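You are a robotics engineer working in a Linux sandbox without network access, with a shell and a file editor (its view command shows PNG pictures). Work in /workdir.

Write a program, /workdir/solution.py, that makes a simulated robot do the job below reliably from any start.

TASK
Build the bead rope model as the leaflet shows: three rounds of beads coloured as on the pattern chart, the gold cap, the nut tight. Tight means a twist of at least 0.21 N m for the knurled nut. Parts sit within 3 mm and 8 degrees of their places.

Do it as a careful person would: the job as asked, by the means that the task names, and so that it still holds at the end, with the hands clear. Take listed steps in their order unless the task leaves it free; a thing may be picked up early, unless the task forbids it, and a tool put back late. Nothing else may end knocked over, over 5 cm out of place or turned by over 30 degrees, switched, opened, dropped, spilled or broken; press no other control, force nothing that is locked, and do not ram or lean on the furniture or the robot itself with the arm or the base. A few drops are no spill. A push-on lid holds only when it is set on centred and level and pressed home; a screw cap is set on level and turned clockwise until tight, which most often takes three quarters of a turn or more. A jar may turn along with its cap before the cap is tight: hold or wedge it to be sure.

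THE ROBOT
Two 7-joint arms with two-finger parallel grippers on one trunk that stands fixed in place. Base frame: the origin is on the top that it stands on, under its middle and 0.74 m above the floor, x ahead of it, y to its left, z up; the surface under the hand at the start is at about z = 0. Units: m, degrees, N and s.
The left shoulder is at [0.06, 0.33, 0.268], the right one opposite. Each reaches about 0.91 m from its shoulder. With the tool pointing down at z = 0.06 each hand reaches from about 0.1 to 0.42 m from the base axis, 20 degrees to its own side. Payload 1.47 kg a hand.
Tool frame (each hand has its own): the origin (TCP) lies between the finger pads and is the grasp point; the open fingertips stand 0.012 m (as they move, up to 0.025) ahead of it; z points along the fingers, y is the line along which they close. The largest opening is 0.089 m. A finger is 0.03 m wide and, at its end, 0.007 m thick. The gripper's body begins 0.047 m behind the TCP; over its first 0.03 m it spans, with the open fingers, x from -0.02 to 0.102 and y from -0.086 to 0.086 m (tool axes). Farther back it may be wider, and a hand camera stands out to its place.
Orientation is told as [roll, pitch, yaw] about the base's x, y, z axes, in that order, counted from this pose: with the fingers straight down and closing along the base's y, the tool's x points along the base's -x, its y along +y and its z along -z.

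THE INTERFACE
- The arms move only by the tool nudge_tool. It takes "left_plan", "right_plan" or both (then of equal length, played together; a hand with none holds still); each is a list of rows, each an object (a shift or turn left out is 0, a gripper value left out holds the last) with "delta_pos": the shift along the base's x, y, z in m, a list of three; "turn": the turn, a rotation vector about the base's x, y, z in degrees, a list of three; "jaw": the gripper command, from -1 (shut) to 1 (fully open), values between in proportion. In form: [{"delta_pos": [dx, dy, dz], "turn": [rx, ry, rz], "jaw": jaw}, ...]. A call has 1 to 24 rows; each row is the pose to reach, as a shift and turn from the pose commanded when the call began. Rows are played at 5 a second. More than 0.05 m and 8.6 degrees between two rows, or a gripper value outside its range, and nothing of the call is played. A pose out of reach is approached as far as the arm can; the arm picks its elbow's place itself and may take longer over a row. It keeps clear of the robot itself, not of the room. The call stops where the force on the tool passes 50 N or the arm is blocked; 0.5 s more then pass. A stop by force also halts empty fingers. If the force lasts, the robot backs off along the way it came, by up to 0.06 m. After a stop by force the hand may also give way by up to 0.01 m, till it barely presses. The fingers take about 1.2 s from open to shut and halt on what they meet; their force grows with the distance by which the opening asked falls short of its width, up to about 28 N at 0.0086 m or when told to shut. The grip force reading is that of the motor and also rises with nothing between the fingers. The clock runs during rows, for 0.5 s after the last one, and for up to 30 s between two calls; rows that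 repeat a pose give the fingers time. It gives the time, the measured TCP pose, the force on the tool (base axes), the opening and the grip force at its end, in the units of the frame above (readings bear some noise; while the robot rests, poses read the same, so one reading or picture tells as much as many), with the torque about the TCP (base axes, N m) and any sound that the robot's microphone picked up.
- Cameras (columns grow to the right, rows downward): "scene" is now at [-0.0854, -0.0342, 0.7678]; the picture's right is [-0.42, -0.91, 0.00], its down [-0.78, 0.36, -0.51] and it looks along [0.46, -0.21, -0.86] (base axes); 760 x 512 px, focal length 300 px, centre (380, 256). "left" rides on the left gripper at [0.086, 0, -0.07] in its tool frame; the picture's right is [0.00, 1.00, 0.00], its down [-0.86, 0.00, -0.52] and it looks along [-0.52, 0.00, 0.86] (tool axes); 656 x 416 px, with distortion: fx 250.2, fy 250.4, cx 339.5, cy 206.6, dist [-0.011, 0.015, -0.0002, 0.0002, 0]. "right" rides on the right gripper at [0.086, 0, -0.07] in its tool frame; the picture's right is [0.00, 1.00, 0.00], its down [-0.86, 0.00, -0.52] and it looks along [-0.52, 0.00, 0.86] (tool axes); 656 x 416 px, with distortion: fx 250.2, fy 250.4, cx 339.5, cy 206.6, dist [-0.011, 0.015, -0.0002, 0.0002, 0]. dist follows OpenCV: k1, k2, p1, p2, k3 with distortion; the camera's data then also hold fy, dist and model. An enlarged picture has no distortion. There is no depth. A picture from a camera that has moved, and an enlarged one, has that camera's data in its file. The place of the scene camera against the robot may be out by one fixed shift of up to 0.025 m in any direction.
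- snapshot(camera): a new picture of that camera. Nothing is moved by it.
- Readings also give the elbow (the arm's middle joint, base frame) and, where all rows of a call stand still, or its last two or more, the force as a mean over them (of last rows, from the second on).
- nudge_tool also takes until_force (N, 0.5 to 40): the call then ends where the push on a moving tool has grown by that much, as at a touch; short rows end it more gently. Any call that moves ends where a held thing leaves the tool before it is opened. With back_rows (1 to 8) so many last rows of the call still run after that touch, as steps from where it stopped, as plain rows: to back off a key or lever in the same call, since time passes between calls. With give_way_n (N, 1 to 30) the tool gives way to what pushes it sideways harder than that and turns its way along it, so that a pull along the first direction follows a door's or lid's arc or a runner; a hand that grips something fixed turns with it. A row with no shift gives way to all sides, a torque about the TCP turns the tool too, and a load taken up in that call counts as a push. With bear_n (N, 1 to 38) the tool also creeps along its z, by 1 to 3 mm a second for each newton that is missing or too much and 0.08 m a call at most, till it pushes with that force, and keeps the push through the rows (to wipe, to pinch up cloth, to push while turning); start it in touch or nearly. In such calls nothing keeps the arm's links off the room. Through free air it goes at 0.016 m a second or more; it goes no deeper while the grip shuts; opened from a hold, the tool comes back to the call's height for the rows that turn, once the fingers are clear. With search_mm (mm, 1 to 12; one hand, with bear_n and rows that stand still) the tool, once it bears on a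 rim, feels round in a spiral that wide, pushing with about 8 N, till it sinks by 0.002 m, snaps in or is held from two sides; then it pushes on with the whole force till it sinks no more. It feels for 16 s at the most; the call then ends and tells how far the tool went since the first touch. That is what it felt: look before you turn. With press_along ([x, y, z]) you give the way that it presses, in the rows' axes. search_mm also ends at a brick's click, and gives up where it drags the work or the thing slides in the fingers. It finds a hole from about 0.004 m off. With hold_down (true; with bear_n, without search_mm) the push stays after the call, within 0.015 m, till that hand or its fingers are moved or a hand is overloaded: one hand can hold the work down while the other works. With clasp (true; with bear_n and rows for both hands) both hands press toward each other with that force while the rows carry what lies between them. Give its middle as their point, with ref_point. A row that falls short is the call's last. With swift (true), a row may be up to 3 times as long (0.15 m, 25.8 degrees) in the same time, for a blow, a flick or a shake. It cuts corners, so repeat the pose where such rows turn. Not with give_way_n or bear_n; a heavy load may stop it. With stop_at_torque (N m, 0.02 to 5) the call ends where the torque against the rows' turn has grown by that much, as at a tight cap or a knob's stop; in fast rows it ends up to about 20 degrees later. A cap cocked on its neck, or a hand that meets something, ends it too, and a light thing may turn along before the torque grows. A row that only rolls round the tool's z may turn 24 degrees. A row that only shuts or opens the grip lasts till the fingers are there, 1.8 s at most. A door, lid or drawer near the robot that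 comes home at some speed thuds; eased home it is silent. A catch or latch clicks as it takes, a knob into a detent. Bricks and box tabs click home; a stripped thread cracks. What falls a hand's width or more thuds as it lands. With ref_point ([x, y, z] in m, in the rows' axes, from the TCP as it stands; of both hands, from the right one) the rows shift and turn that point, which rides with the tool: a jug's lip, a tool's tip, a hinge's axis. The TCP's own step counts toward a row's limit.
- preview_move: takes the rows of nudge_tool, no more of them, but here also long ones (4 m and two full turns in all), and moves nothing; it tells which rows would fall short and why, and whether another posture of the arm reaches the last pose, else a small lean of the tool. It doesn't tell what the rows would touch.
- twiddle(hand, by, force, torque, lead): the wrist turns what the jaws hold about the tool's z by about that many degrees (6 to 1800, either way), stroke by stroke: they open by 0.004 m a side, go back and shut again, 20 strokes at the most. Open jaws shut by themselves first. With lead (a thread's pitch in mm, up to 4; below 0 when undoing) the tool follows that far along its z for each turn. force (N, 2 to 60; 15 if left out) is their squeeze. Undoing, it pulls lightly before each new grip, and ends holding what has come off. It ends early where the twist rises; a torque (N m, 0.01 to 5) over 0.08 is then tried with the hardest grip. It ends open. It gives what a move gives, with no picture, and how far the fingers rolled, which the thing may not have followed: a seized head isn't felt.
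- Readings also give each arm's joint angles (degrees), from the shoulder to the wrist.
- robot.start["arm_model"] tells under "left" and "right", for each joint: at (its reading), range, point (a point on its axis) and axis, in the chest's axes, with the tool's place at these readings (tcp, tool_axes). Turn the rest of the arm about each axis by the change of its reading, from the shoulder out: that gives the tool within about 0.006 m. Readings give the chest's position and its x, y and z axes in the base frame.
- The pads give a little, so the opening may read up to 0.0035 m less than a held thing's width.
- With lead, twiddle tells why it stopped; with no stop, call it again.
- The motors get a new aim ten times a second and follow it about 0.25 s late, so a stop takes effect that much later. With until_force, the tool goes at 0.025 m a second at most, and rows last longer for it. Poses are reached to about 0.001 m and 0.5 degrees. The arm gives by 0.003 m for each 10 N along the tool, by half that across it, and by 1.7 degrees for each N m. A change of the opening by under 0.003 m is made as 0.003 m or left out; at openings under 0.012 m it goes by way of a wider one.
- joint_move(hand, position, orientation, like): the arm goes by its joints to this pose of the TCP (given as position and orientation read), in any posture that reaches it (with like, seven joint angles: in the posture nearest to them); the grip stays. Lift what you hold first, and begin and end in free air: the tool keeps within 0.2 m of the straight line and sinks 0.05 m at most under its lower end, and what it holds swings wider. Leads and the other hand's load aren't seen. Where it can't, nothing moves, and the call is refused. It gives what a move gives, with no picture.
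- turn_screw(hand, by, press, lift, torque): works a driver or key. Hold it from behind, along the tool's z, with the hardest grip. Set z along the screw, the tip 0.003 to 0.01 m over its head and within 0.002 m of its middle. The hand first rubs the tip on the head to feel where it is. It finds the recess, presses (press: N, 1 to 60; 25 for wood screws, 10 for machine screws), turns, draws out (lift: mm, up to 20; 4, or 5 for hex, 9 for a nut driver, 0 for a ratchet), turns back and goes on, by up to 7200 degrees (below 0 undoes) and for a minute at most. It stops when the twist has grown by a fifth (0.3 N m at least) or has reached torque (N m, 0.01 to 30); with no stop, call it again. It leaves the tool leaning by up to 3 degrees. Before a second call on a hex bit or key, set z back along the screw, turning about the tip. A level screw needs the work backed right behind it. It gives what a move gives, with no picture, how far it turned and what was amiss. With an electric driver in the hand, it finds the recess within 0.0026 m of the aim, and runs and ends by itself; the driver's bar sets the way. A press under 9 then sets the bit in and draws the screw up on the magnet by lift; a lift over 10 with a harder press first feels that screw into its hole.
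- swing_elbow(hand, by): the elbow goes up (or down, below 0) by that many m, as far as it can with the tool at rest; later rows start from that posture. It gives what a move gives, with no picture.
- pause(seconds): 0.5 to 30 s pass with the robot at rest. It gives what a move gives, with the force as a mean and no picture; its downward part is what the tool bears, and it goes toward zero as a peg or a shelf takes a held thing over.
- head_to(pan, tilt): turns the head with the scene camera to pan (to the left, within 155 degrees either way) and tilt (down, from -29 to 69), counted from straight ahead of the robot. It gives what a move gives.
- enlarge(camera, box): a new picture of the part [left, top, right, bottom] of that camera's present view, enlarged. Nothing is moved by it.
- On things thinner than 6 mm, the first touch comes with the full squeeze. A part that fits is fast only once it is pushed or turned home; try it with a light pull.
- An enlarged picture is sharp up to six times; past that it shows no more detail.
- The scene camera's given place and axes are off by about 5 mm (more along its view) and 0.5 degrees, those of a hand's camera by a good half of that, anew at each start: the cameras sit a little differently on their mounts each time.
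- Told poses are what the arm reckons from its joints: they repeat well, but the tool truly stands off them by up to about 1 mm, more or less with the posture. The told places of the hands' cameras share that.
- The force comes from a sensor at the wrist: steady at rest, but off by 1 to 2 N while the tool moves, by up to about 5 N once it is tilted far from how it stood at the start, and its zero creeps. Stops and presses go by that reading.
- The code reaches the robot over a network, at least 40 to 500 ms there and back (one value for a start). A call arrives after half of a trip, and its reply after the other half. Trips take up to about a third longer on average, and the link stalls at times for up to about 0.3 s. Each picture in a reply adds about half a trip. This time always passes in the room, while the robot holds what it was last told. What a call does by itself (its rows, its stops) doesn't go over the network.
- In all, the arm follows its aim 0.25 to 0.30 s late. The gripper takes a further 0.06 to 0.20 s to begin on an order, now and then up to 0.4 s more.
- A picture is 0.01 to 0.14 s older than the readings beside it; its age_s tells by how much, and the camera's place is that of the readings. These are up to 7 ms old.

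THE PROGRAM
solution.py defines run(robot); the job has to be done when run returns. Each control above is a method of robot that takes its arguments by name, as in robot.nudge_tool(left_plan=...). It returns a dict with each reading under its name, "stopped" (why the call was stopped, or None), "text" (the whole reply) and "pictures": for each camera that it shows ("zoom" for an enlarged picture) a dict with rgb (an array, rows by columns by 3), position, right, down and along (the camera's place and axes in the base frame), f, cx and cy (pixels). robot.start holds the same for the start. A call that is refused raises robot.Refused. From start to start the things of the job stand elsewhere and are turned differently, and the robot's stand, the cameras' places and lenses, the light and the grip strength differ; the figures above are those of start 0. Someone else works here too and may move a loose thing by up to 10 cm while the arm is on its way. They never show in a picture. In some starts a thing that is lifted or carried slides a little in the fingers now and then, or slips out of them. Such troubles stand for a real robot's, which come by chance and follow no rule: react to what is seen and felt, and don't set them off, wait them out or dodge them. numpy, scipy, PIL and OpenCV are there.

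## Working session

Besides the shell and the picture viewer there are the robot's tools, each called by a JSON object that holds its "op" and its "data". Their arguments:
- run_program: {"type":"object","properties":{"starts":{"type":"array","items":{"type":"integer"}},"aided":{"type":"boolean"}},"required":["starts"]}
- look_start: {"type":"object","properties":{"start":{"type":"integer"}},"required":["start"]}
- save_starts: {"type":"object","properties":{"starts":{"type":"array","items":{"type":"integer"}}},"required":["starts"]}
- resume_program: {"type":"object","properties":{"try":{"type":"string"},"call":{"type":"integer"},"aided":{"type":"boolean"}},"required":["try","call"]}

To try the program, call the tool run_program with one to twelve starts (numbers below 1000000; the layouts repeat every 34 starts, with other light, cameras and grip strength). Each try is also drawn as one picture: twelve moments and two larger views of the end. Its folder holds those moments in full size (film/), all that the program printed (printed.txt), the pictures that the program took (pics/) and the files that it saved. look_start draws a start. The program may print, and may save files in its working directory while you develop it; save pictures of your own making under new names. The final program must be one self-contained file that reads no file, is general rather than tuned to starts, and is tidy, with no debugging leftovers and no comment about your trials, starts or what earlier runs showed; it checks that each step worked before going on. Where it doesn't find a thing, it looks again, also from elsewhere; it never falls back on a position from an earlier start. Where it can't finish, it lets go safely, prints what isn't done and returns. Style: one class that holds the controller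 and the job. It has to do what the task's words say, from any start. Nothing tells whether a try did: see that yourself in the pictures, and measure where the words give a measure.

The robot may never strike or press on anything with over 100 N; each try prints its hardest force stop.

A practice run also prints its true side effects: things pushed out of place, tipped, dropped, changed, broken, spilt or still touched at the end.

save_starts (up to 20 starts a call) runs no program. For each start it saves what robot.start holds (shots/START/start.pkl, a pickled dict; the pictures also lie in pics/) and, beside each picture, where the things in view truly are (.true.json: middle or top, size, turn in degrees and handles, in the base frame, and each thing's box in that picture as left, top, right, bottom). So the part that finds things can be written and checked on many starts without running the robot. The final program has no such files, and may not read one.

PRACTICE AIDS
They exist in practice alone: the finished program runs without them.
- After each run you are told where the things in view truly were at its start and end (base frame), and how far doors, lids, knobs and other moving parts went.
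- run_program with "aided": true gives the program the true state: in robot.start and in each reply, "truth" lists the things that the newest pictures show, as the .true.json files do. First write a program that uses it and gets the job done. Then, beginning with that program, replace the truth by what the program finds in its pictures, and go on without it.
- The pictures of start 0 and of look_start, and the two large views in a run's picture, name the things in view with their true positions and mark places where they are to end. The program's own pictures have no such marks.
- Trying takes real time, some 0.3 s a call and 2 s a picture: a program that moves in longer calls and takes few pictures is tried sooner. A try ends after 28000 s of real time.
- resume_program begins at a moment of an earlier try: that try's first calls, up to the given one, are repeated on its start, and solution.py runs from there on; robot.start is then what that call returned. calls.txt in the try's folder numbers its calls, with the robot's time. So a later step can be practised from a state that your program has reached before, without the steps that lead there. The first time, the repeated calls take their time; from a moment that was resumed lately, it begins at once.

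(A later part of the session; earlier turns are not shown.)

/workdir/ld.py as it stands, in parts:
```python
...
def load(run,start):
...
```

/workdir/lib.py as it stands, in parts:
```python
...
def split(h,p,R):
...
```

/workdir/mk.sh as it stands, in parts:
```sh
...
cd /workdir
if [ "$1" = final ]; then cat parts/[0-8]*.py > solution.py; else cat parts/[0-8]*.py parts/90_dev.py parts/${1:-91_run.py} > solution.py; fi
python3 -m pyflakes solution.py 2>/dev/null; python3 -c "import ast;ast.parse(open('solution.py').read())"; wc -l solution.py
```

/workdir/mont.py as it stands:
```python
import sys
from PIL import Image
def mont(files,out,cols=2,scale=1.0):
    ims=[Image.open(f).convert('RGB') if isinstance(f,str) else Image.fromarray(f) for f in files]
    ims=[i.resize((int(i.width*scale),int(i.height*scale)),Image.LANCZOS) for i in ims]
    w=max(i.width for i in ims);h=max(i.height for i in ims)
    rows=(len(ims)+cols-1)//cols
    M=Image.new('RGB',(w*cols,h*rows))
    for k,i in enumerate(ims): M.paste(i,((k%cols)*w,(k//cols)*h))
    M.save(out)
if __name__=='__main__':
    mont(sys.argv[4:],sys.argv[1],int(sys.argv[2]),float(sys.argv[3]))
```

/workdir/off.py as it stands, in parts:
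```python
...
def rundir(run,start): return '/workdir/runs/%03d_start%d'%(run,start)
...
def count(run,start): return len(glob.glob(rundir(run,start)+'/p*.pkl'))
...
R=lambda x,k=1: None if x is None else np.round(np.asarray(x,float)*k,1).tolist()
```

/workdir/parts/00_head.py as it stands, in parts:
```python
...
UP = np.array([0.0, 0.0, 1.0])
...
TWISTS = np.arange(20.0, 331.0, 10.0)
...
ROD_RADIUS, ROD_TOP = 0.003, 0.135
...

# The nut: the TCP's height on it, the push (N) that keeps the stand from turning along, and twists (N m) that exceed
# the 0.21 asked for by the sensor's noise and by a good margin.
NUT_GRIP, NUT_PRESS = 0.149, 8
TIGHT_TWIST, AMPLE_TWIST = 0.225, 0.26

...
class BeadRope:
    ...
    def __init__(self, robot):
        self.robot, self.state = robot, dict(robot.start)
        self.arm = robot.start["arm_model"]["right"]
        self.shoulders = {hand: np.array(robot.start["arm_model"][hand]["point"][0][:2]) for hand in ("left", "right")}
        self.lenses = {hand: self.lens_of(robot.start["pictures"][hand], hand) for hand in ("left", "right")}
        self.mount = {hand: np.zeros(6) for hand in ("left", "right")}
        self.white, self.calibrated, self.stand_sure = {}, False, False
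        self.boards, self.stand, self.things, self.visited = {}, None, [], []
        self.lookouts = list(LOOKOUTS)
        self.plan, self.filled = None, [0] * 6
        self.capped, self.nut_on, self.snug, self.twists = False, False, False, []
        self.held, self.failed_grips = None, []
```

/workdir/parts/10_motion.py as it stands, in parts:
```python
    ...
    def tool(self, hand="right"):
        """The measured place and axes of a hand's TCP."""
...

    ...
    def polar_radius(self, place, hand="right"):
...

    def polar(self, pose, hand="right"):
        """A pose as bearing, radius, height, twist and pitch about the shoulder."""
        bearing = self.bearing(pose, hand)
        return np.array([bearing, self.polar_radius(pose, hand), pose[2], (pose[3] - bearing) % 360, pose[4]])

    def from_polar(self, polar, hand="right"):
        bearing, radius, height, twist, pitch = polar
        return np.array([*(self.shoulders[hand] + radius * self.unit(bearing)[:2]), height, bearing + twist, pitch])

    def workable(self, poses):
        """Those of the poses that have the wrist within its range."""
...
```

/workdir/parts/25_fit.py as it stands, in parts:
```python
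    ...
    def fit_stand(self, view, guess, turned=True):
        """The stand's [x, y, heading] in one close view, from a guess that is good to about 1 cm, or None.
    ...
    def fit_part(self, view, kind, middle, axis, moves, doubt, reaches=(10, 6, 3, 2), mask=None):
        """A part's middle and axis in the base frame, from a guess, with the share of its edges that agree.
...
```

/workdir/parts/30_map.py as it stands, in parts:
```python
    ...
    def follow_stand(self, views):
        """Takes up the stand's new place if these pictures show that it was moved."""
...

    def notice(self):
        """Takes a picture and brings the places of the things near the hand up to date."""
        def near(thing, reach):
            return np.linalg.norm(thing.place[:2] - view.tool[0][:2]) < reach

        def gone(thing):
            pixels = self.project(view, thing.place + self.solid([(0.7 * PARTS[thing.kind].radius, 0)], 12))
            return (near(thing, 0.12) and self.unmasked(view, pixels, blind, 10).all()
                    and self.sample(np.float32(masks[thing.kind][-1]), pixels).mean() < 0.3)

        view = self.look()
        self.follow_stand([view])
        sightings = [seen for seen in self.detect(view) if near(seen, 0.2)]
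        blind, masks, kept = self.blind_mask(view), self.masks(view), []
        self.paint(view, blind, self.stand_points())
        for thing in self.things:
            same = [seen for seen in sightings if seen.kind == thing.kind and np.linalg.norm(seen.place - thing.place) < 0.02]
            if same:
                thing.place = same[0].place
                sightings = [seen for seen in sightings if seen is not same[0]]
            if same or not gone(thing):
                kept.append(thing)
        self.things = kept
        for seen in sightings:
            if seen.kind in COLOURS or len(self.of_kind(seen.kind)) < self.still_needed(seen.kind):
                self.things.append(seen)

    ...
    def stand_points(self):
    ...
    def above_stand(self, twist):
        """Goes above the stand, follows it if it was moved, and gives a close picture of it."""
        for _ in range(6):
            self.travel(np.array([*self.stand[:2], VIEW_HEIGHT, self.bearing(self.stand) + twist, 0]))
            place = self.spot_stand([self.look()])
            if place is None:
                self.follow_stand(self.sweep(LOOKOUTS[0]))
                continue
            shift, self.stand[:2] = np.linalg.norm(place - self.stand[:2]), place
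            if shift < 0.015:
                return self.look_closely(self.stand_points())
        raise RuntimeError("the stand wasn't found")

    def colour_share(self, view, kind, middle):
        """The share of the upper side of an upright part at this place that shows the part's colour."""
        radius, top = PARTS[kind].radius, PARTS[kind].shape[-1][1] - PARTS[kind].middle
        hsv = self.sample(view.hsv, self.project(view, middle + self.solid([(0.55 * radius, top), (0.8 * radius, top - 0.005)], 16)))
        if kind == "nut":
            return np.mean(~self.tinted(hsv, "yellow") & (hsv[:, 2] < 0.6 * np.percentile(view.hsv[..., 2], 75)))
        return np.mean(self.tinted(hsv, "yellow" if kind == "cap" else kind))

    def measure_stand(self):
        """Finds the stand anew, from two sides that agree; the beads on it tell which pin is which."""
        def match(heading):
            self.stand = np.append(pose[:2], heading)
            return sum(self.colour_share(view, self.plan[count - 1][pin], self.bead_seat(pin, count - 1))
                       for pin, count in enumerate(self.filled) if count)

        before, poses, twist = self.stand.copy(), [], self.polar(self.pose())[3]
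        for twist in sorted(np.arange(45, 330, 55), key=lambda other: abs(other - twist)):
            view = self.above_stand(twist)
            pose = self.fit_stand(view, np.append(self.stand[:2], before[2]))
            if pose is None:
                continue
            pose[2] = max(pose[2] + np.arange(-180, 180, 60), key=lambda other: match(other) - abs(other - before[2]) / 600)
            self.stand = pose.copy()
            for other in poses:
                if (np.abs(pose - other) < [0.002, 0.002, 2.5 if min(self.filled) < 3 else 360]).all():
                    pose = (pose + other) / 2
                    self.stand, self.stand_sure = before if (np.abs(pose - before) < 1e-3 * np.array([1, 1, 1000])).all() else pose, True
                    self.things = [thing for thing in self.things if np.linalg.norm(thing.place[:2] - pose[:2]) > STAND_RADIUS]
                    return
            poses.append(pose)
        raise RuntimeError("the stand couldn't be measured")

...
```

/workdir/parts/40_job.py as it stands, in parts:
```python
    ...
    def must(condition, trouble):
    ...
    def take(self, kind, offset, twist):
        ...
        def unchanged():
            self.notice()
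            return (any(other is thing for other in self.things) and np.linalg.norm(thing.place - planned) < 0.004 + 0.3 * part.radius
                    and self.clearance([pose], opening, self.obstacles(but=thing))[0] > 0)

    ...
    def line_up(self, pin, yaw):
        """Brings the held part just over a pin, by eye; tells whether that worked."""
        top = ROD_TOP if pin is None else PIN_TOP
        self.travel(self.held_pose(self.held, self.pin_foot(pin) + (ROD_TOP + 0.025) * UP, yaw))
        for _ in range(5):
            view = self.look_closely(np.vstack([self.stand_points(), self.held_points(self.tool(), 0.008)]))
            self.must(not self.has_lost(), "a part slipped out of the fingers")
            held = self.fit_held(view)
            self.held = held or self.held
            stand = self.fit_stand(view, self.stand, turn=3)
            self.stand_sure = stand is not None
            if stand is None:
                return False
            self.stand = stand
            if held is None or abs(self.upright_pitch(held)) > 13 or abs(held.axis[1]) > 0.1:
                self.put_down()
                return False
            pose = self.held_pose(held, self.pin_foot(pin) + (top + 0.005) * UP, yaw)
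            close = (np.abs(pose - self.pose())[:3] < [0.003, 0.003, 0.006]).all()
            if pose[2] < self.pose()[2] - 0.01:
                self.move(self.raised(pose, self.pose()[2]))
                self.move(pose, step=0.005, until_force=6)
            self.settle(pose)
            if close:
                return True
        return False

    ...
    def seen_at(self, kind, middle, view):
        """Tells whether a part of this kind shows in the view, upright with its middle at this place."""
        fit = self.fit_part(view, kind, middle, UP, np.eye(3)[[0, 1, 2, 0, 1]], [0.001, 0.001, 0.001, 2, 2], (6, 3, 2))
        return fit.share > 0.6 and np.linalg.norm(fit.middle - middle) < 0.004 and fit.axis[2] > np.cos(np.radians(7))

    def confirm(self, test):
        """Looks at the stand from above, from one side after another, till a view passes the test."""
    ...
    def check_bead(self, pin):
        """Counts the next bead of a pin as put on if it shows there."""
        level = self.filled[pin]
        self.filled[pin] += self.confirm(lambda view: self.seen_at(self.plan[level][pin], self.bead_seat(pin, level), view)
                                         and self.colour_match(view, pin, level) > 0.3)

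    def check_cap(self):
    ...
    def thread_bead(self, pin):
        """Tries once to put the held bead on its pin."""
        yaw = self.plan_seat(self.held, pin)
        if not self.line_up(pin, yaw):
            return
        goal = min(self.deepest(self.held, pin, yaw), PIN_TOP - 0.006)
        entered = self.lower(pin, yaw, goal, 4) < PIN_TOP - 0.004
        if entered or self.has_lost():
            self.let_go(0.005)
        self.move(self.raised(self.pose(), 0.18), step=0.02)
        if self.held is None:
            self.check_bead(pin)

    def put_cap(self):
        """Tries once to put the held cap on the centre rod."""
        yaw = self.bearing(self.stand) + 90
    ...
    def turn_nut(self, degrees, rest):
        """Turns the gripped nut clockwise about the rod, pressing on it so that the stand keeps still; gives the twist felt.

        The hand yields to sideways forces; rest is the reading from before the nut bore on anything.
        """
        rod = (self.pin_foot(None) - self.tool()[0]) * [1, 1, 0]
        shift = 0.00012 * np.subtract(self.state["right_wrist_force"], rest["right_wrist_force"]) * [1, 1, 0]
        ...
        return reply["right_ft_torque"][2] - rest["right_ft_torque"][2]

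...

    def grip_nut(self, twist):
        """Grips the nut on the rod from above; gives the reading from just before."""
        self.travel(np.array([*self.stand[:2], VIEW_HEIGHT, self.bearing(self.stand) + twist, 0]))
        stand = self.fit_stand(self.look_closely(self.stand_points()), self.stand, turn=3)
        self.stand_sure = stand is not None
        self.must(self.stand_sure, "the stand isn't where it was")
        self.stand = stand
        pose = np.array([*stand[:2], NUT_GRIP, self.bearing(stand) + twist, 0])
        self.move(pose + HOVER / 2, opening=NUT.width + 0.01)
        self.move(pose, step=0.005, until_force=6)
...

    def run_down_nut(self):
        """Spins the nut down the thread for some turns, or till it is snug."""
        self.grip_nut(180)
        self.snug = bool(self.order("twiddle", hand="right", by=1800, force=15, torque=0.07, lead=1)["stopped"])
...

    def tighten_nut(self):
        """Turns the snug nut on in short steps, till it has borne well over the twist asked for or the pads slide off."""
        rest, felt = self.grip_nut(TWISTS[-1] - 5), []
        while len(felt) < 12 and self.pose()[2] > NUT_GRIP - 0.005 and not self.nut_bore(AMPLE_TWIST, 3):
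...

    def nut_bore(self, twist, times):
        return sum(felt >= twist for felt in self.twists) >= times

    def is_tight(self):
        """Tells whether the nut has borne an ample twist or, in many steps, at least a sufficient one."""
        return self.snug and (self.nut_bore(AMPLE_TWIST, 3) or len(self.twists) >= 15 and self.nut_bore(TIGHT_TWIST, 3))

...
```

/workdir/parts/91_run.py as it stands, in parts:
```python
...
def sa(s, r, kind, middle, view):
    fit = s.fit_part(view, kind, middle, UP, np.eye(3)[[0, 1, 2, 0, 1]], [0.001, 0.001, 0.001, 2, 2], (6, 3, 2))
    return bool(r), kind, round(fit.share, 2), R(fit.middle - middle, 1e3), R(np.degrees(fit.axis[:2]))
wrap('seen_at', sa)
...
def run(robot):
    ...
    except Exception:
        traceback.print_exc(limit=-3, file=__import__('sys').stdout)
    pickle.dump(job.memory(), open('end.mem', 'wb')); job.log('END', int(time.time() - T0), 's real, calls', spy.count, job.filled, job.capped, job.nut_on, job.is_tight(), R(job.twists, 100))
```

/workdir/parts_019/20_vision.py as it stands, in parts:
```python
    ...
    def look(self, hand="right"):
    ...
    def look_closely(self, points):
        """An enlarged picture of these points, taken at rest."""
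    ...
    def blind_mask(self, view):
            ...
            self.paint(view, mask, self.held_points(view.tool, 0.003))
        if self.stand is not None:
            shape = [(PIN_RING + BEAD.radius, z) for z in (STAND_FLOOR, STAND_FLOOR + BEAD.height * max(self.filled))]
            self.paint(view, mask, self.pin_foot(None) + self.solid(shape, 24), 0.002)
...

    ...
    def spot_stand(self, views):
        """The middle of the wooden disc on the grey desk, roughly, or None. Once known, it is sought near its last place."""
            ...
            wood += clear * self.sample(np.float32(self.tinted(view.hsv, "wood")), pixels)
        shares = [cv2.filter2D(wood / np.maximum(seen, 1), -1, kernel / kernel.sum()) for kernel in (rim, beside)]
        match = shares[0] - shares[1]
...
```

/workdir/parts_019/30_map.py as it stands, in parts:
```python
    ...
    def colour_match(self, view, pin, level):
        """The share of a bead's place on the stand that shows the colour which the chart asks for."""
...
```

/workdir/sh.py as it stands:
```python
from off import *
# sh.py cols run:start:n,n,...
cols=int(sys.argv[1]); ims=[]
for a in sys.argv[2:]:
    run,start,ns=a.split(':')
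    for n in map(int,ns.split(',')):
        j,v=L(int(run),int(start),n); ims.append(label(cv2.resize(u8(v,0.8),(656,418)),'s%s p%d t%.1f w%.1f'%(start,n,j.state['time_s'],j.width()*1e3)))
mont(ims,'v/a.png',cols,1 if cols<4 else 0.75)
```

```bash
cd /workdir; python3 - <<'EOF'
p='parts/40_job.py'; s=open(p).read()
s=s.replace('''        """Tells whether a part of this kind shows in the view, upright with its middle at this place."""
        fit = self.fit_part(view, kind, middle, UP, np.eye(3)[[0, 1, 2, 0, 1]], [0.001, 0.001, 0.001, 2, 2], (6, 3, 2))
        return fit.share > 0.6 and np.linalg.norm(fit.middle - middle) < 0.004 and fit.axis[2] > np.cos(np.radians(7))
''','''        """Tells whether a part of this kind shows in the view, upright with its middle at this place."""
        fit = self.fit_part(view, kind, middle, UP, np.eye(3)[[0, 1, 2, 0, 1]], [0.001, 0.001, 0.001, 2, 2], (6, 3, 2))
        return bool(fit.share > 0.4 and self.colour_share(view, kind, middle) > 0.55
                    and np.linalg.norm(fit.middle - middle) < 0.004 and fit.axis[2] > np.cos(np.radians(7)))
''')
s=s.replace('''view)
                                         and self.colour_match(view, pin, level) > 0.3)''','view))')
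s=s.replace('''            stand = self.fit_stand(view, self.stand, turn=3)
            self.stand_sure = stand is not None
            if stand is None:
                return False
            self.stand = stand
''','''            if not self.track_stand(view):
                return False
''')
s=s.replace('''            stand = self.fit_stand(view, self.stand, turn=3)
            self.stand = self.stand if stand is None else stand
            if test(view):
''','''            if self.track_stand(view) and test(view):
''')
s=s.replace('''        stand = self.fit_stand(self.look_closely(self.stand_points()), self.stand, turn=3)
        self.stand_sure = stand is not None
        self.must(self.stand_sure, "the stand isn't where it was")
        self.stand = stand
        pose = np.array([*stand[:2], NUT_GRIP, self.bearing(stand) + twist, 0])
''','''        self.must(self.track_stand(self.look_closely(self.stand_points())), "the stand isn't where it was")
        pose = np.array([*self.stand[:2], NUT_GRIP, self.bearing(self.stand) + twist, 0])
''')
s=s.replace('self.grip_nut(180)','self.grip_nut()').replace('self.grip_nut(TWISTS[-1] - 5)','self.grip_nut()').replace('def grip_nut(self, twist):','def grip_nut(self):')
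s=s.replace('VIEW_HEIGHT, self.bearing(self.stand) + twist, 0]))\n        self.must(self.track','VIEW_HEIGHT, self.bearing(self.stand) + NUT_TWIST, 0]))\n        self.must(self.track')
s=s.replace('NUT_GRIP, self.bearing(self.stand) + twist, 0])','NUT_GRIP, self.bearing(self.stand) + NUT_TWIST, 0])')
s=s.replace('''        if self.held is None:
            self.check_bead(pin)
''','''        if self.held is None:
            self.check_bead(pin)
        else:
            self.stand_sure = False
''')
open(p,'w').write(s)
p='parts/00_head.py'; s=open(p).read()
s=s.replace('''# The nut: the TCP's height on it, the push (N) that keeps the stand from turning along, and twists (N m) that exceed
# the 0.21 asked for by the sensor's noise and by a good margin.
NUT_GRIP, NUT_PRESS = 0.149, 8
TIGHT_TWIST, AMPLE_TWIST = 0.225, 0.26''','''# The nut: the hand's height and twist on it, the push (N) that keeps the stand from turning along, and torques (N m)
# that exceed the 0.21 asked for by the sensor's noise and by a good margin.
NUT_GRIP, NUT_TWIST, NUT_PRESS = 0.149, 310, 8
TIGHT_TORQUE, AMPLE_TORQUE = 0.225, 0.26''').replace('self.twists','self.torques')
open(p,'w').write(s)
p='parts/40_job.py'; s=open(p).read()
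s=s.replace('TIGHT_TWIST','TIGHT_TORQUE').replace('AMPLE_TWIST','AMPLE_TORQUE').replace('self.twists','self.torques')
s=s.replace('''    def nut_bore(self, twist, times):
        return sum(felt >= twist for felt in self.torques) >= times''','''    def nut_bore(self, torque, times):
        return sum(felt >= torque for felt in self.torques) >= times''').replace('an ample twist','an ample torque').replace('gives the twist felt','gives the torque felt').replace('well over the twist asked for','an ample torque')
open(p,'w').write(s)
p='parts/30_map.py'; s=open(p).read()
s=s.replace('''    def colour_share(''','''    def track_stand(self, view):
        """Refines the stand's pose in a close view; tells whether the stand is still where it was."""
        stand = self.fit_stand(view, self.stand, turned=False)
        unmoved = stand is not None and np.linalg.norm(stand[:2] - self.stand[:2]) < 0.003
        self.stand, self.stand_sure = stand if unmoved else self.stand, self.stand_sure and unmoved
        return unmoved

    def colour_share(''')
open(p,'w').write(s)
p='parts/10_motion.py'; s=open(p).read()
s=s.replace('''        """A pose as bearing, radius, height, twist and pitch about the shoulder."""
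        bearing = self.bearing(pose, hand)
        return np.array([bearing, self.polar_radius(pose, hand), pose[2], (pose[3] - bearing) % 360, pose[4]])
''','''        """A pose as bearing, radius, height, twist and pitch about the shoulder.

        A twist near the wrist's stop is counted on the side on which the wrist now is.
        """
        bearing = self.bearing(pose, hand)
        least = 15 if self.state[hand + "_joint angles"][6] * (1 if hand == "right" else -1) < 0 else -25
        twist = (pose[3] - bearing - least) % 360 + least
        return np.array([bearing, self.polar_radius(pose, hand), pose[2], twist, pose[4]])
''')
open(p,'w').write(s)
EOF
sed -i 's/job.twists/job.torques/' parts/91_run.py; grep -n "turn=3\|colour_match" parts/*.py; grep -B3 -A6 "p75 fit_stand NONE" runs/020_start1/printed.txt | cut -c1-150; for s in 1 6 7 10; do echo == $s; grep -B3 -A4 "slipped" runs/020_start$s/printed.txt | cut -c1-150 | grep -v "fit_stand\|confirm"; done
```

```text
parts/10_motion.py:139:        poses = self.path(ways, hand, step=0.15, turn=35)
 366.4 c301 p74 fit_resting (0.79, [0.0, 0.8], [-0.0, 0.0, 1.0])
 372.6 c305 p74 take (0.0285, [-5.0, 0.0, 18.7])
 377.2 c310 p75 fit_held [0.88, [-4.8, 0.0, 18.2], [-0.3, 0.1], 'true', [-4.9, -0.6, 18.4], 0]
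 377.2 c310 p75 fit_stand NONE
 384.4 c320 p78 fit_stand [427.4, -128.3, -46.5]
 389.8 c326 p80 fit_stand [427.5, -128.0, -46.5]
 389.8 c326 p80 measure_stand (14, [427.5, -128.0, -46.5])
 395.3 c331 p81 fit_held [0.83, [-4.8, 0.1, 18.1], [-0.1, 0.0], 'true', [-4.8, 0.0, 18.4], 0]
 395.3 c331 p81 fit_stand [427.1, -128.0, -46.4]
 402.5 c337 p82 fit_held [0.82, [-4.4, -0.0, 17.8], [-0.4, 0.5], 'true', [-4.6, -0.1, 19.3], 0]
== 1
  85.3 c69 p24 fit_resting (0.72, [-0.9, -0.3], [-0.0, 0.0, 1.0])
  91.4 c73 p24 take (0.0282, [-5.6, -0.0, 17.5])
  92.8 REPLY nudge_tool stopped in row 3 (right hand): the held thing left the tool; the commanded pose is now the None | right_position: [0.5395, -0.
Trying again: a part slipped out of the fingers
  95.3 c77 p25 recover (20, [427.4, -128.0, -46.4])
  95.3 c77 p25 plan_grip ('pink', [535.9, -165.7], [100.6, 0.0], [0.2, 0.19], np.float64(-0.005))
 101.2 c85 p28 fit_resting (0.75, [-0.1, -0.1], [-0.0, 0.0, 1.0])
 107.4 c89 p28 take (0.0269, [-5.6, -0.0, 17.7])
== 6
 248.7 c211 p48 fit_resting (0.82, [-0.4, 0.4], [-0.0, 0.0, 1.0])
 254.7 c215 p48 take (0.0266, [-5.8, -0.0, 17.4])
 257.3 REPLY nudge_tool stopped in row 4 (right hand): the held thing left the tool; the commanded pose is now the None | right_position: [0.4866, -0.
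Trying again: a part slipped out of the fingers
 259.7 c220 p49 recover (14, [457.0, -195.6, -41.9])
 275.9 c235 p55 look_round (15, [457.0, -195.6, -41.9])
 275.9 c235 p55 plan_grip ('teal', [597.8, -447.2], [40.3, 0.0], [0.36, 0.19], np.float64(-0.005))
 292.0 c246 p58 fit_resting (0.85, [-0.2, 0.5], [0.0, -0.0, 1.0])
 298.0 c250 p58 take (0.0278, [-4.7, -0.0, 18.2])
 301.1 REPLY nudge_tool stopped in row 6 (right hand): the held thing left the tool; the commanded pose is now the None | right_position: [0.4988, -0.
Trying again: a part slipped out of the fingers
 303.5 c255 p59 recover (15, [457.0, -195.6, -41.9])
 303.5 c255 p59 plan_grip ('teal', [537.2, -321.2], [40.4, 0.0], [0.2, 0.19], np.float64(-0.005))
 309.2 c263 p62 fit_resting (0.82, [-0.5, 0.4], [-0.0, 0.0, 1.0])
 315.0 c267 p62 take (0.0289, [-4.7, -0.0, 17.8])
--
 452.4 c392 p86 fit_resting (0.75, [-0.3, 0.1], [-0.0, 0.0, 1.0])
 458.0 c396 p86 take (0.0289, [-4.4, -0.0, 17.9])
 461.2 REPLY nudge_tool stopped in row 7 (right hand): the held thing left the tool; the commanded pose is now the None | right_position: [0.4839, -0.
Trying again: a part slipped out of the fingers
 463.4 c401 p87 recover (11, [456.7, -195.2, -41.9])
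 463.4 c401 p87 plan_grip ('pink', [464.4, -340.5], [160.2, 0.0], [0.2, 0.19], np.float64(-0.005))
 468.4 c409 p90 fit_resting (0.78, [-0.6, -0.1], [-0.0, -0.0, 1.0])
 474.1 c413 p90 take (0.0289, [-5.4, 0.0, 18.0])
== 7
 253.1 c216 p48 fit_resting (0.62, [0.3, 0.7], [-0.0, 0.0, 1.0])
 258.9 c220 p48 take (0.0289, [-5.7, -0.0, 18.4])
 261.4 REPLY nudge_tool stopped in row 4 (right hand): the held thing left the tool; the commanded pose is now the None | right_position: [0.4157, -0.
Trying again: a part slipped out of the fingers
 263.8 c225 p49 recover (15, [458.0, -254.0, -46.2])
 272.8 c237 p53 measure_stand (15, [459.0, -252.3, -46.1])
== 10
 904.8 c663 p128 fit_resting (0.78, [-1.0, -0.9], [0.0, -0.0, 1.0])
 911.9 c667 p128 take (0.0288, [4.2, 0.0, 20.1])
 915.8 REPLY nudge_tool stopped in row 7 (right hand): the held thing left the tool; the commanded pose is now the None | right_position: [0.4779, -0.
Trying again: a part slipped out of the fingers
 918.4 c672 p129 recover (4, [387.5, -226.2, -43.9])
 918.4 c672 p129 plan_grip ('yellow', [444.6, -467.5], [299.4, 0.0], [0.2, 0.19], np.float64(-0.005))
 928.2 c680 p132 fit_resting (0.79, [-0.5, -0.0], [0.0, -0.0, 1.0])
 935.0 c684 p132 take (0.0268, [-5.2, 0.0, 17.4])
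```

```bash
cd /workdir; cat > slips.py <<'EOF'
import glob,re,sys,numpy as np,pickle
for f in sorted(glob.glob('runs/*_start*/printed.txt')):
    if int(f[5:8])<int(sys.argv[1]): continue
    L=open(f).read().split('\n'); take=None; st=None; grip=None
    for i,l in enumerate(L):
        m=re.search(r'^ *([\d.]+) .* take \(',l)
        if m: take=float(m.group(1))
        m=re.search(r"plan_grip \('(\w+)', \[([-\d.]+), ([-\d.]+)",l)
        if m: grip=m.groups()
        m=re.search(r'fit_stand \[([-\d.]+), ([-\d.]+)',l)
        if m: st=np.array([float(m.group(1)),float(m.group(2))])/1e3
        if 'held thing left' in l:
            p=np.array(eval(re.search(r'right_position: (\[.*?\])',l).group(1)))
            g=np.array(grip[1:],float)/1e3
            print(f[5:16],grip[0],'t %.0f dt %.1f'%(float(l.split()[0]),float(l.split()[0])-take),'z %.2f'%p[2],'from grip %.3f'%np.linalg.norm(p[:2]-g),'to stand %.3f'%np.linalg.norm(p[:2]-st), l.split('heard')[1][:20] if 'heard' in l else '')
EOF
python3 slips.py 0; rm -f v/a.png; python3 sh.py 2 20:1:75 20:7:49 20:6:49,59
```

```text
Traceback (most recent call last):
  File "/workdir/slips.py", line 15, in <module>
    print(f[5:16],grip[0],'t %.0f dt %.1f'%(float(l.split()[0]),float(l.split()[0])-take),'z %.2f'%p[2],'from grip %.3f'%np.linalg.norm(p[:2]-g),'to stand %.3f'%np.linalg.norm(p[:2]-st), l.split('heard')[1][:20] if 'heard' in l else '')
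                                                                                                                                                                                ~~~~~^~~
TypeError: unsupported operand type(s) for -: 'float' and 'NoneType'
```

View /workdir/v/a.png

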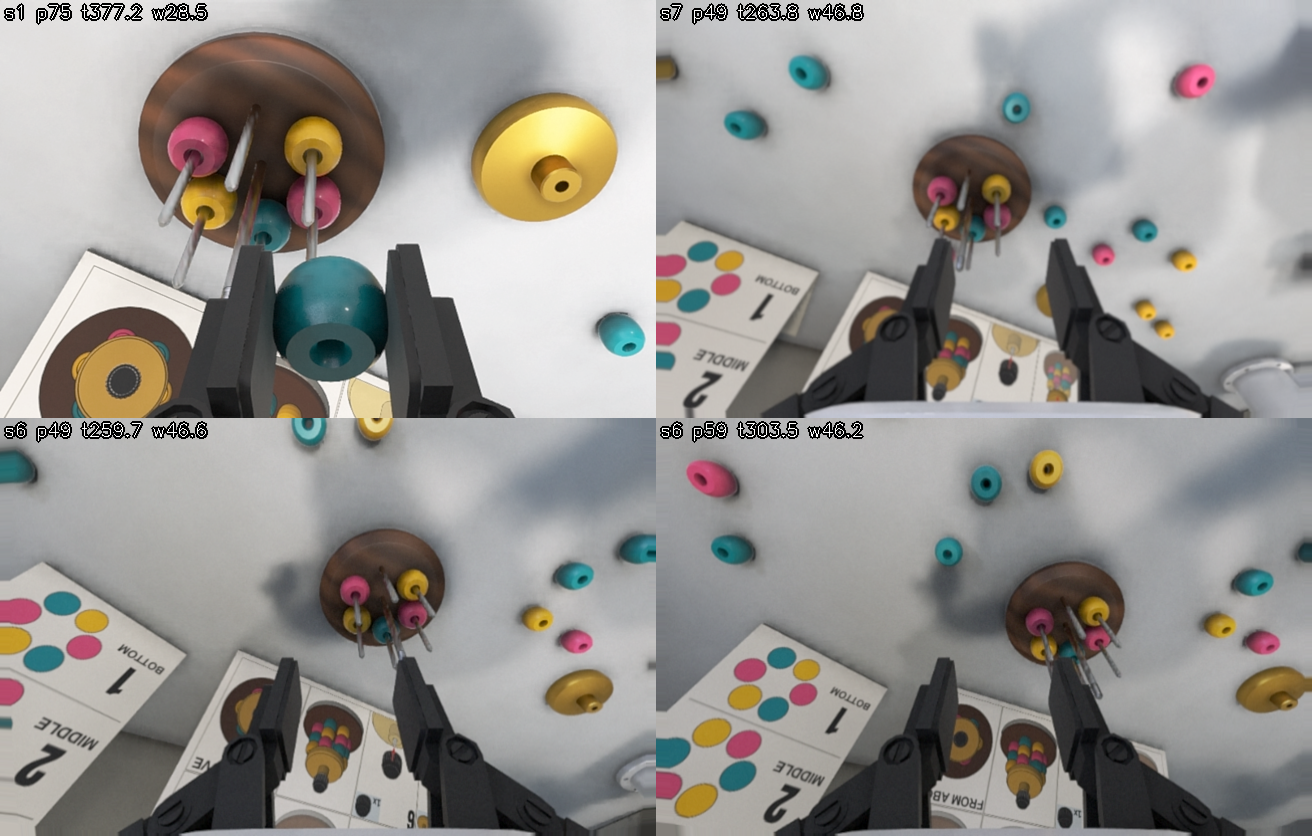

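```bash
cd /workdir; sed -i "s/if 'held thing left' in l:/if 'held thing left' in l and take and grip:/" slips.py; python3 slips.py 0; cat > t16.py <<'EOF'
from off import *
j,v=L(20,1,75)
old=j.fit
def f(*a):
    r=old(*a); print(R(r[0],[1e3,1e3,1,1e3]),r[1]); return r
j.fit=f
print(j.stand,j.fit_stand(v,j.stand,False), [t for t in j.truth if 'stand' in t['name']][0]['centre'])
EOF
python3 t16.py
```

```text
[401.2, -118.5, -46.5, -0.0] 0.02040816326530612
[401.4, -119.2, -46.5, 0.0] 0.31210191082802546
[  0.39    -0.122  -46.5055] None [0.428, -0.128, 0.068]Traceback (most recent call last):
  File "/workdir/slips.py", line 15, in <module>
    print(f[5:16],grip[0],'t %.0f dt %.1f'%(float(l.split()[0]),float(l.split()[0])-take),'z %.2f'%p[2],'from grip %.3f'%np.linalg.norm(p[:2]-g),'to stand %.3f'%np.linalg.norm(p[:2]-st), l.split('heard')[1][:20] if 'heard' in l else '')
                                                                                                                                                                                ~~~~~^~~
TypeError: unsupported operand type(s) for -: 'float' and 'NoneType'
```

```bash
cd /workdir; sed -i "s/and take and grip:/and take and grip and st is not None:/; s/if int(f\[5:8\])<int(sys.argv\[1\]): continue/if int(f[5:8])<int(sys.argv[1]): continue/" slips.py; python3 slips.py 9; cat > t17.py <<'EOF'
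from off import *
import re
from multiprocessing import Pool
def work(a):
    run,s=a; out=[]
    for n in range(16,count(run,s)+1):
        pic=pickle.load(open(rundir(run,s)+'/p%03d.pkl'%n,'rb'))[0]
        if pic.get('dist') is None: continue
        j,v=L(run,s,n); t=[t for t in j.truth or [] if 'stand' in t['name']]
        if not t: continue
        c=np.array(t[0]['centre'][:2]); j.stand[:2]=c
        p=j.spot_stand([v])
        out.append((run,s,n,sum(j.filled),np.linalg.norm(j.pose()[:2]-c),np.nan if p is None else np.linalg.norm(p-c)))
    return out
if __name__=='__main__':
    with Pool(2) as p: res=np.array(sum(p.map(work,[(20,s) for s in (1,2,5,6,7,9,10)]),[]))
    print(len(res),np.isnan(res[:,5]).sum()); print(res[res[:,5]>0.015])
EOF
python3 t17.py
```

```text
018_start13 nut t 865 dt 2.8 z 0.19 from grip 0.052 to stand 0.247 : thud
018_start19 nut t 4230 dt 3147.8 z 0.13 from grip 0.483 to stand 0.015 
018_start3/ pink t 1043 dt 3.7 z 0.19 from grip 0.152 to stand 0.295 : thud
018_start3/ cap t 1115 dt 3.7 z 0.20 from grip 0.065 to stand 0.123 : thud
018_start3/ nut t 3889 dt 2669.4 z 0.13 from grip 0.255 to stand 0.010 
019_start13 cap t 837 dt 1.3 z 0.19 from grip 0.036 to stand 0.192 : thud
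020_start1/ pink t 93 dt 1.4 z 0.19 from grip 0.005 to stand 0.117 : thud
020_start10 yellow t 916 dt 3.9 z 0.19 from grip 0.327 to stand 0.274 : thud
020_start6/ teal t 257 dt 2.6 z 0.19 from grip 0.114 to stand 0.048 : thud
020_start6/ teal t 301 dt 3.1 z 0.19 from grip 0.194 to stand 0.095 : thud
020_start6/ pink t 461 dt 3.2 z 0.19 from grip 0.213 to stand 0.086 : thud
020_start7/ teal t 261 dt 2.5 z 0.19 from grip 0.089 to stand 0.057 : thud
404 124
[[20.      1.     73.      5.      0.1386  0.0385]
 [20.      7.     47.      5.      0.1505  0.0296]]
```

```bash
cd /workdir; python3 - <<'EOF'
p='parts/20_vision.py'; s=open(p).read()
old=s[s.index('        shares = [cv2.filter2D(wood'):s.index('        if self.stand is not None:\n            match[')]
new='''        sight = [cv2.filter2D(np.float32(seen > 0), -1, kernel / kernel.sum()) for kernel in (rim, beside)]
        shares = [cv2.filter2D(wood / np.maximum(seen, 1), -1, kernel / kernel.sum()) for kernel in (rim, beside)]
        match = (shares[0] / (sight[0] + 0.1) - shares[1] / (sight[1] + 0.1)) * (sight[0] > 0.6)
'''
s=s.replace(old,new)
open(p,'w').write(s)
EOF
python3 t17.py; rm -f v/a.png; python3 sh.py 2 20:1:73 20:7:47
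```

```text
404 166
[[ 20.       1.      45.       3.       0.245    0.019 ]
 [ 20.       1.      73.       5.       0.1386   0.0345]
 [ 20.       1.     114.      11.       0.2407   0.019 ]
 [ 20.       2.      35.       2.       0.1413   0.0864]
 [ 20.       2.      88.      10.       0.3021   0.02  ]
 [ 20.       2.     113.      13.       0.2969   0.0206]
 [ 20.       5.      17.       0.       0.1462   0.0284]
 [ 20.       5.      34.       3.       0.2147   0.0267]
 [ 20.       5.      76.      10.       0.1935   0.0152]
 [ 20.       6.      17.       0.       0.1311   0.018 ]
 [ 20.       6.     143.      18.       0.3405   0.0199]
 [ 20.       7.      17.       0.       0.1342   0.0199]
 [ 20.       7.      47.       5.       0.1505   0.0296]
 [ 20.       7.      55.       5.       0.1092   0.0411]
 [ 20.       7.      75.       8.       0.1964   0.0222]
 [ 20.       9.      40.       4.       0.1366   0.019 ]
 [ 20.       9.      82.      11.       0.2223   0.0219]
 [ 20.       9.      95.      13.       0.3716   0.0801]
 [ 20.      10.      17.       0.       0.1549   0.0224]]
```

View /workdir/v/a.png

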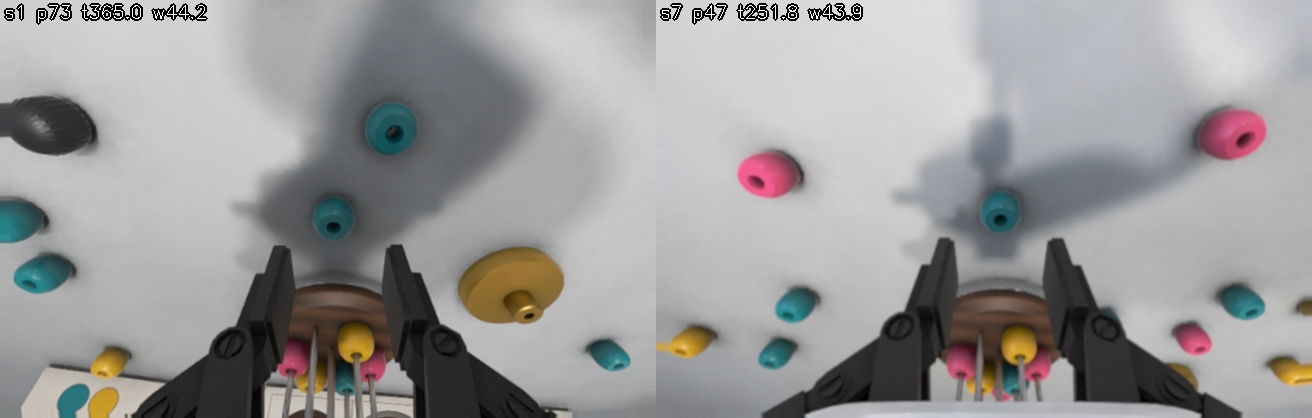

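```bash
cd /workdir; python3 - <<'EOF'
p='parts/20_vision.py'; s=open(p).read()
old=s[s.index('        sight = [cv2.filter2D('):s.index('        if self.stand is not None:\n            match[')]
new='''        shares = [cv2.filter2D(wood / np.maximum(seen, 1), -1, kernel / kernel.sum()) for kernel in (rim, beside)]
        match = shares[0] - shares[1]
'''
s=s.replace(old,new)
open(p,'w').write(s)
p='parts/30_map.py'; s=open(p).read()
s=s.replace('''        view = self.look()
        self.follow_stand([view])
''','''        view = self.look()
        if view.tool[0][2] > ROD_TOP:
            self.follow_stand([view])
''')
s=s.replace('''                    pose = (pose + other) / 2
                    self.stand, self.stand_sure = before if (np.abs(pose - before) < 1e-3 * np.array([1, 1, 1000])).all() else pose, True
''','''                    pose = (pose + other) / 2
                    self.stand, self.stand_sure = before if (np.abs(pose - before) < [0.001, 0.001, 1]).all() else pose, True
''')
open(p,'w').write(s)
p='parts/40_job.py'; s=open(p).read()
s=s.replace('''            return (any(other is thing for other in self.things) and np.linalg.norm(thing.place - planned) < 0.004 + 0.3 * part.radius
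''','''            return (self.stand_sure and any(other is thing for other in self.things)
                    and np.linalg.norm(thing.place - planned) < 0.004 + 0.3 * part.radius
''')
open(p,'w').write(s)
p='parts/90_dev.py'; s=open(p).read()
s=s.replace("return bool(r), kind, round(fit.share, 2),","return bool(r), kind, round(fit.share, 2), round(float(s.colour_share(view, kind, middle)), 2),")
open(p,'w').write(s)
p='parts/91_run.py'; s=open(p).read()
# keep the tool's printed tail short: the log goes to a file
s='''
LOG = open('log.txt', 'w')
_print = print
def print(*a, **k):
    _print(*a, file=LOG, flush=True)
    if a and (str(a[0]).startswith(('Trying', 'Not done', 'The bead')) or 'END' in a): _print(*a)
'''+s.replace("traceback.print_exc(limit=-3, file=__import__('sys').stdout)","print('Trying CRASH', traceback.format_exc(limit=-3))")
open(p,'w').write(s)
EOF
sed -i 's#printed.txt#log.txt#' slips.py; ./mk.sh; tail -8 parts/91_run.py
```

```text
1579 solution.py
def run(robot):
    spy = Spy(robot); job = spy.job = Dev(spy)
    try:
        job.build()
        job.finish()
    except Exception:
        print('Trying CRASH', traceback.format_exc(limit=-3))
    pickle.dump(job.memory(), open('end.mem', 'wb')); job.log('END', int(time.time() - T0), 's real, calls', spy.count, job.filled, job.capped, job.nut_on, job.is_tight(), R(job.torques, 100))
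```

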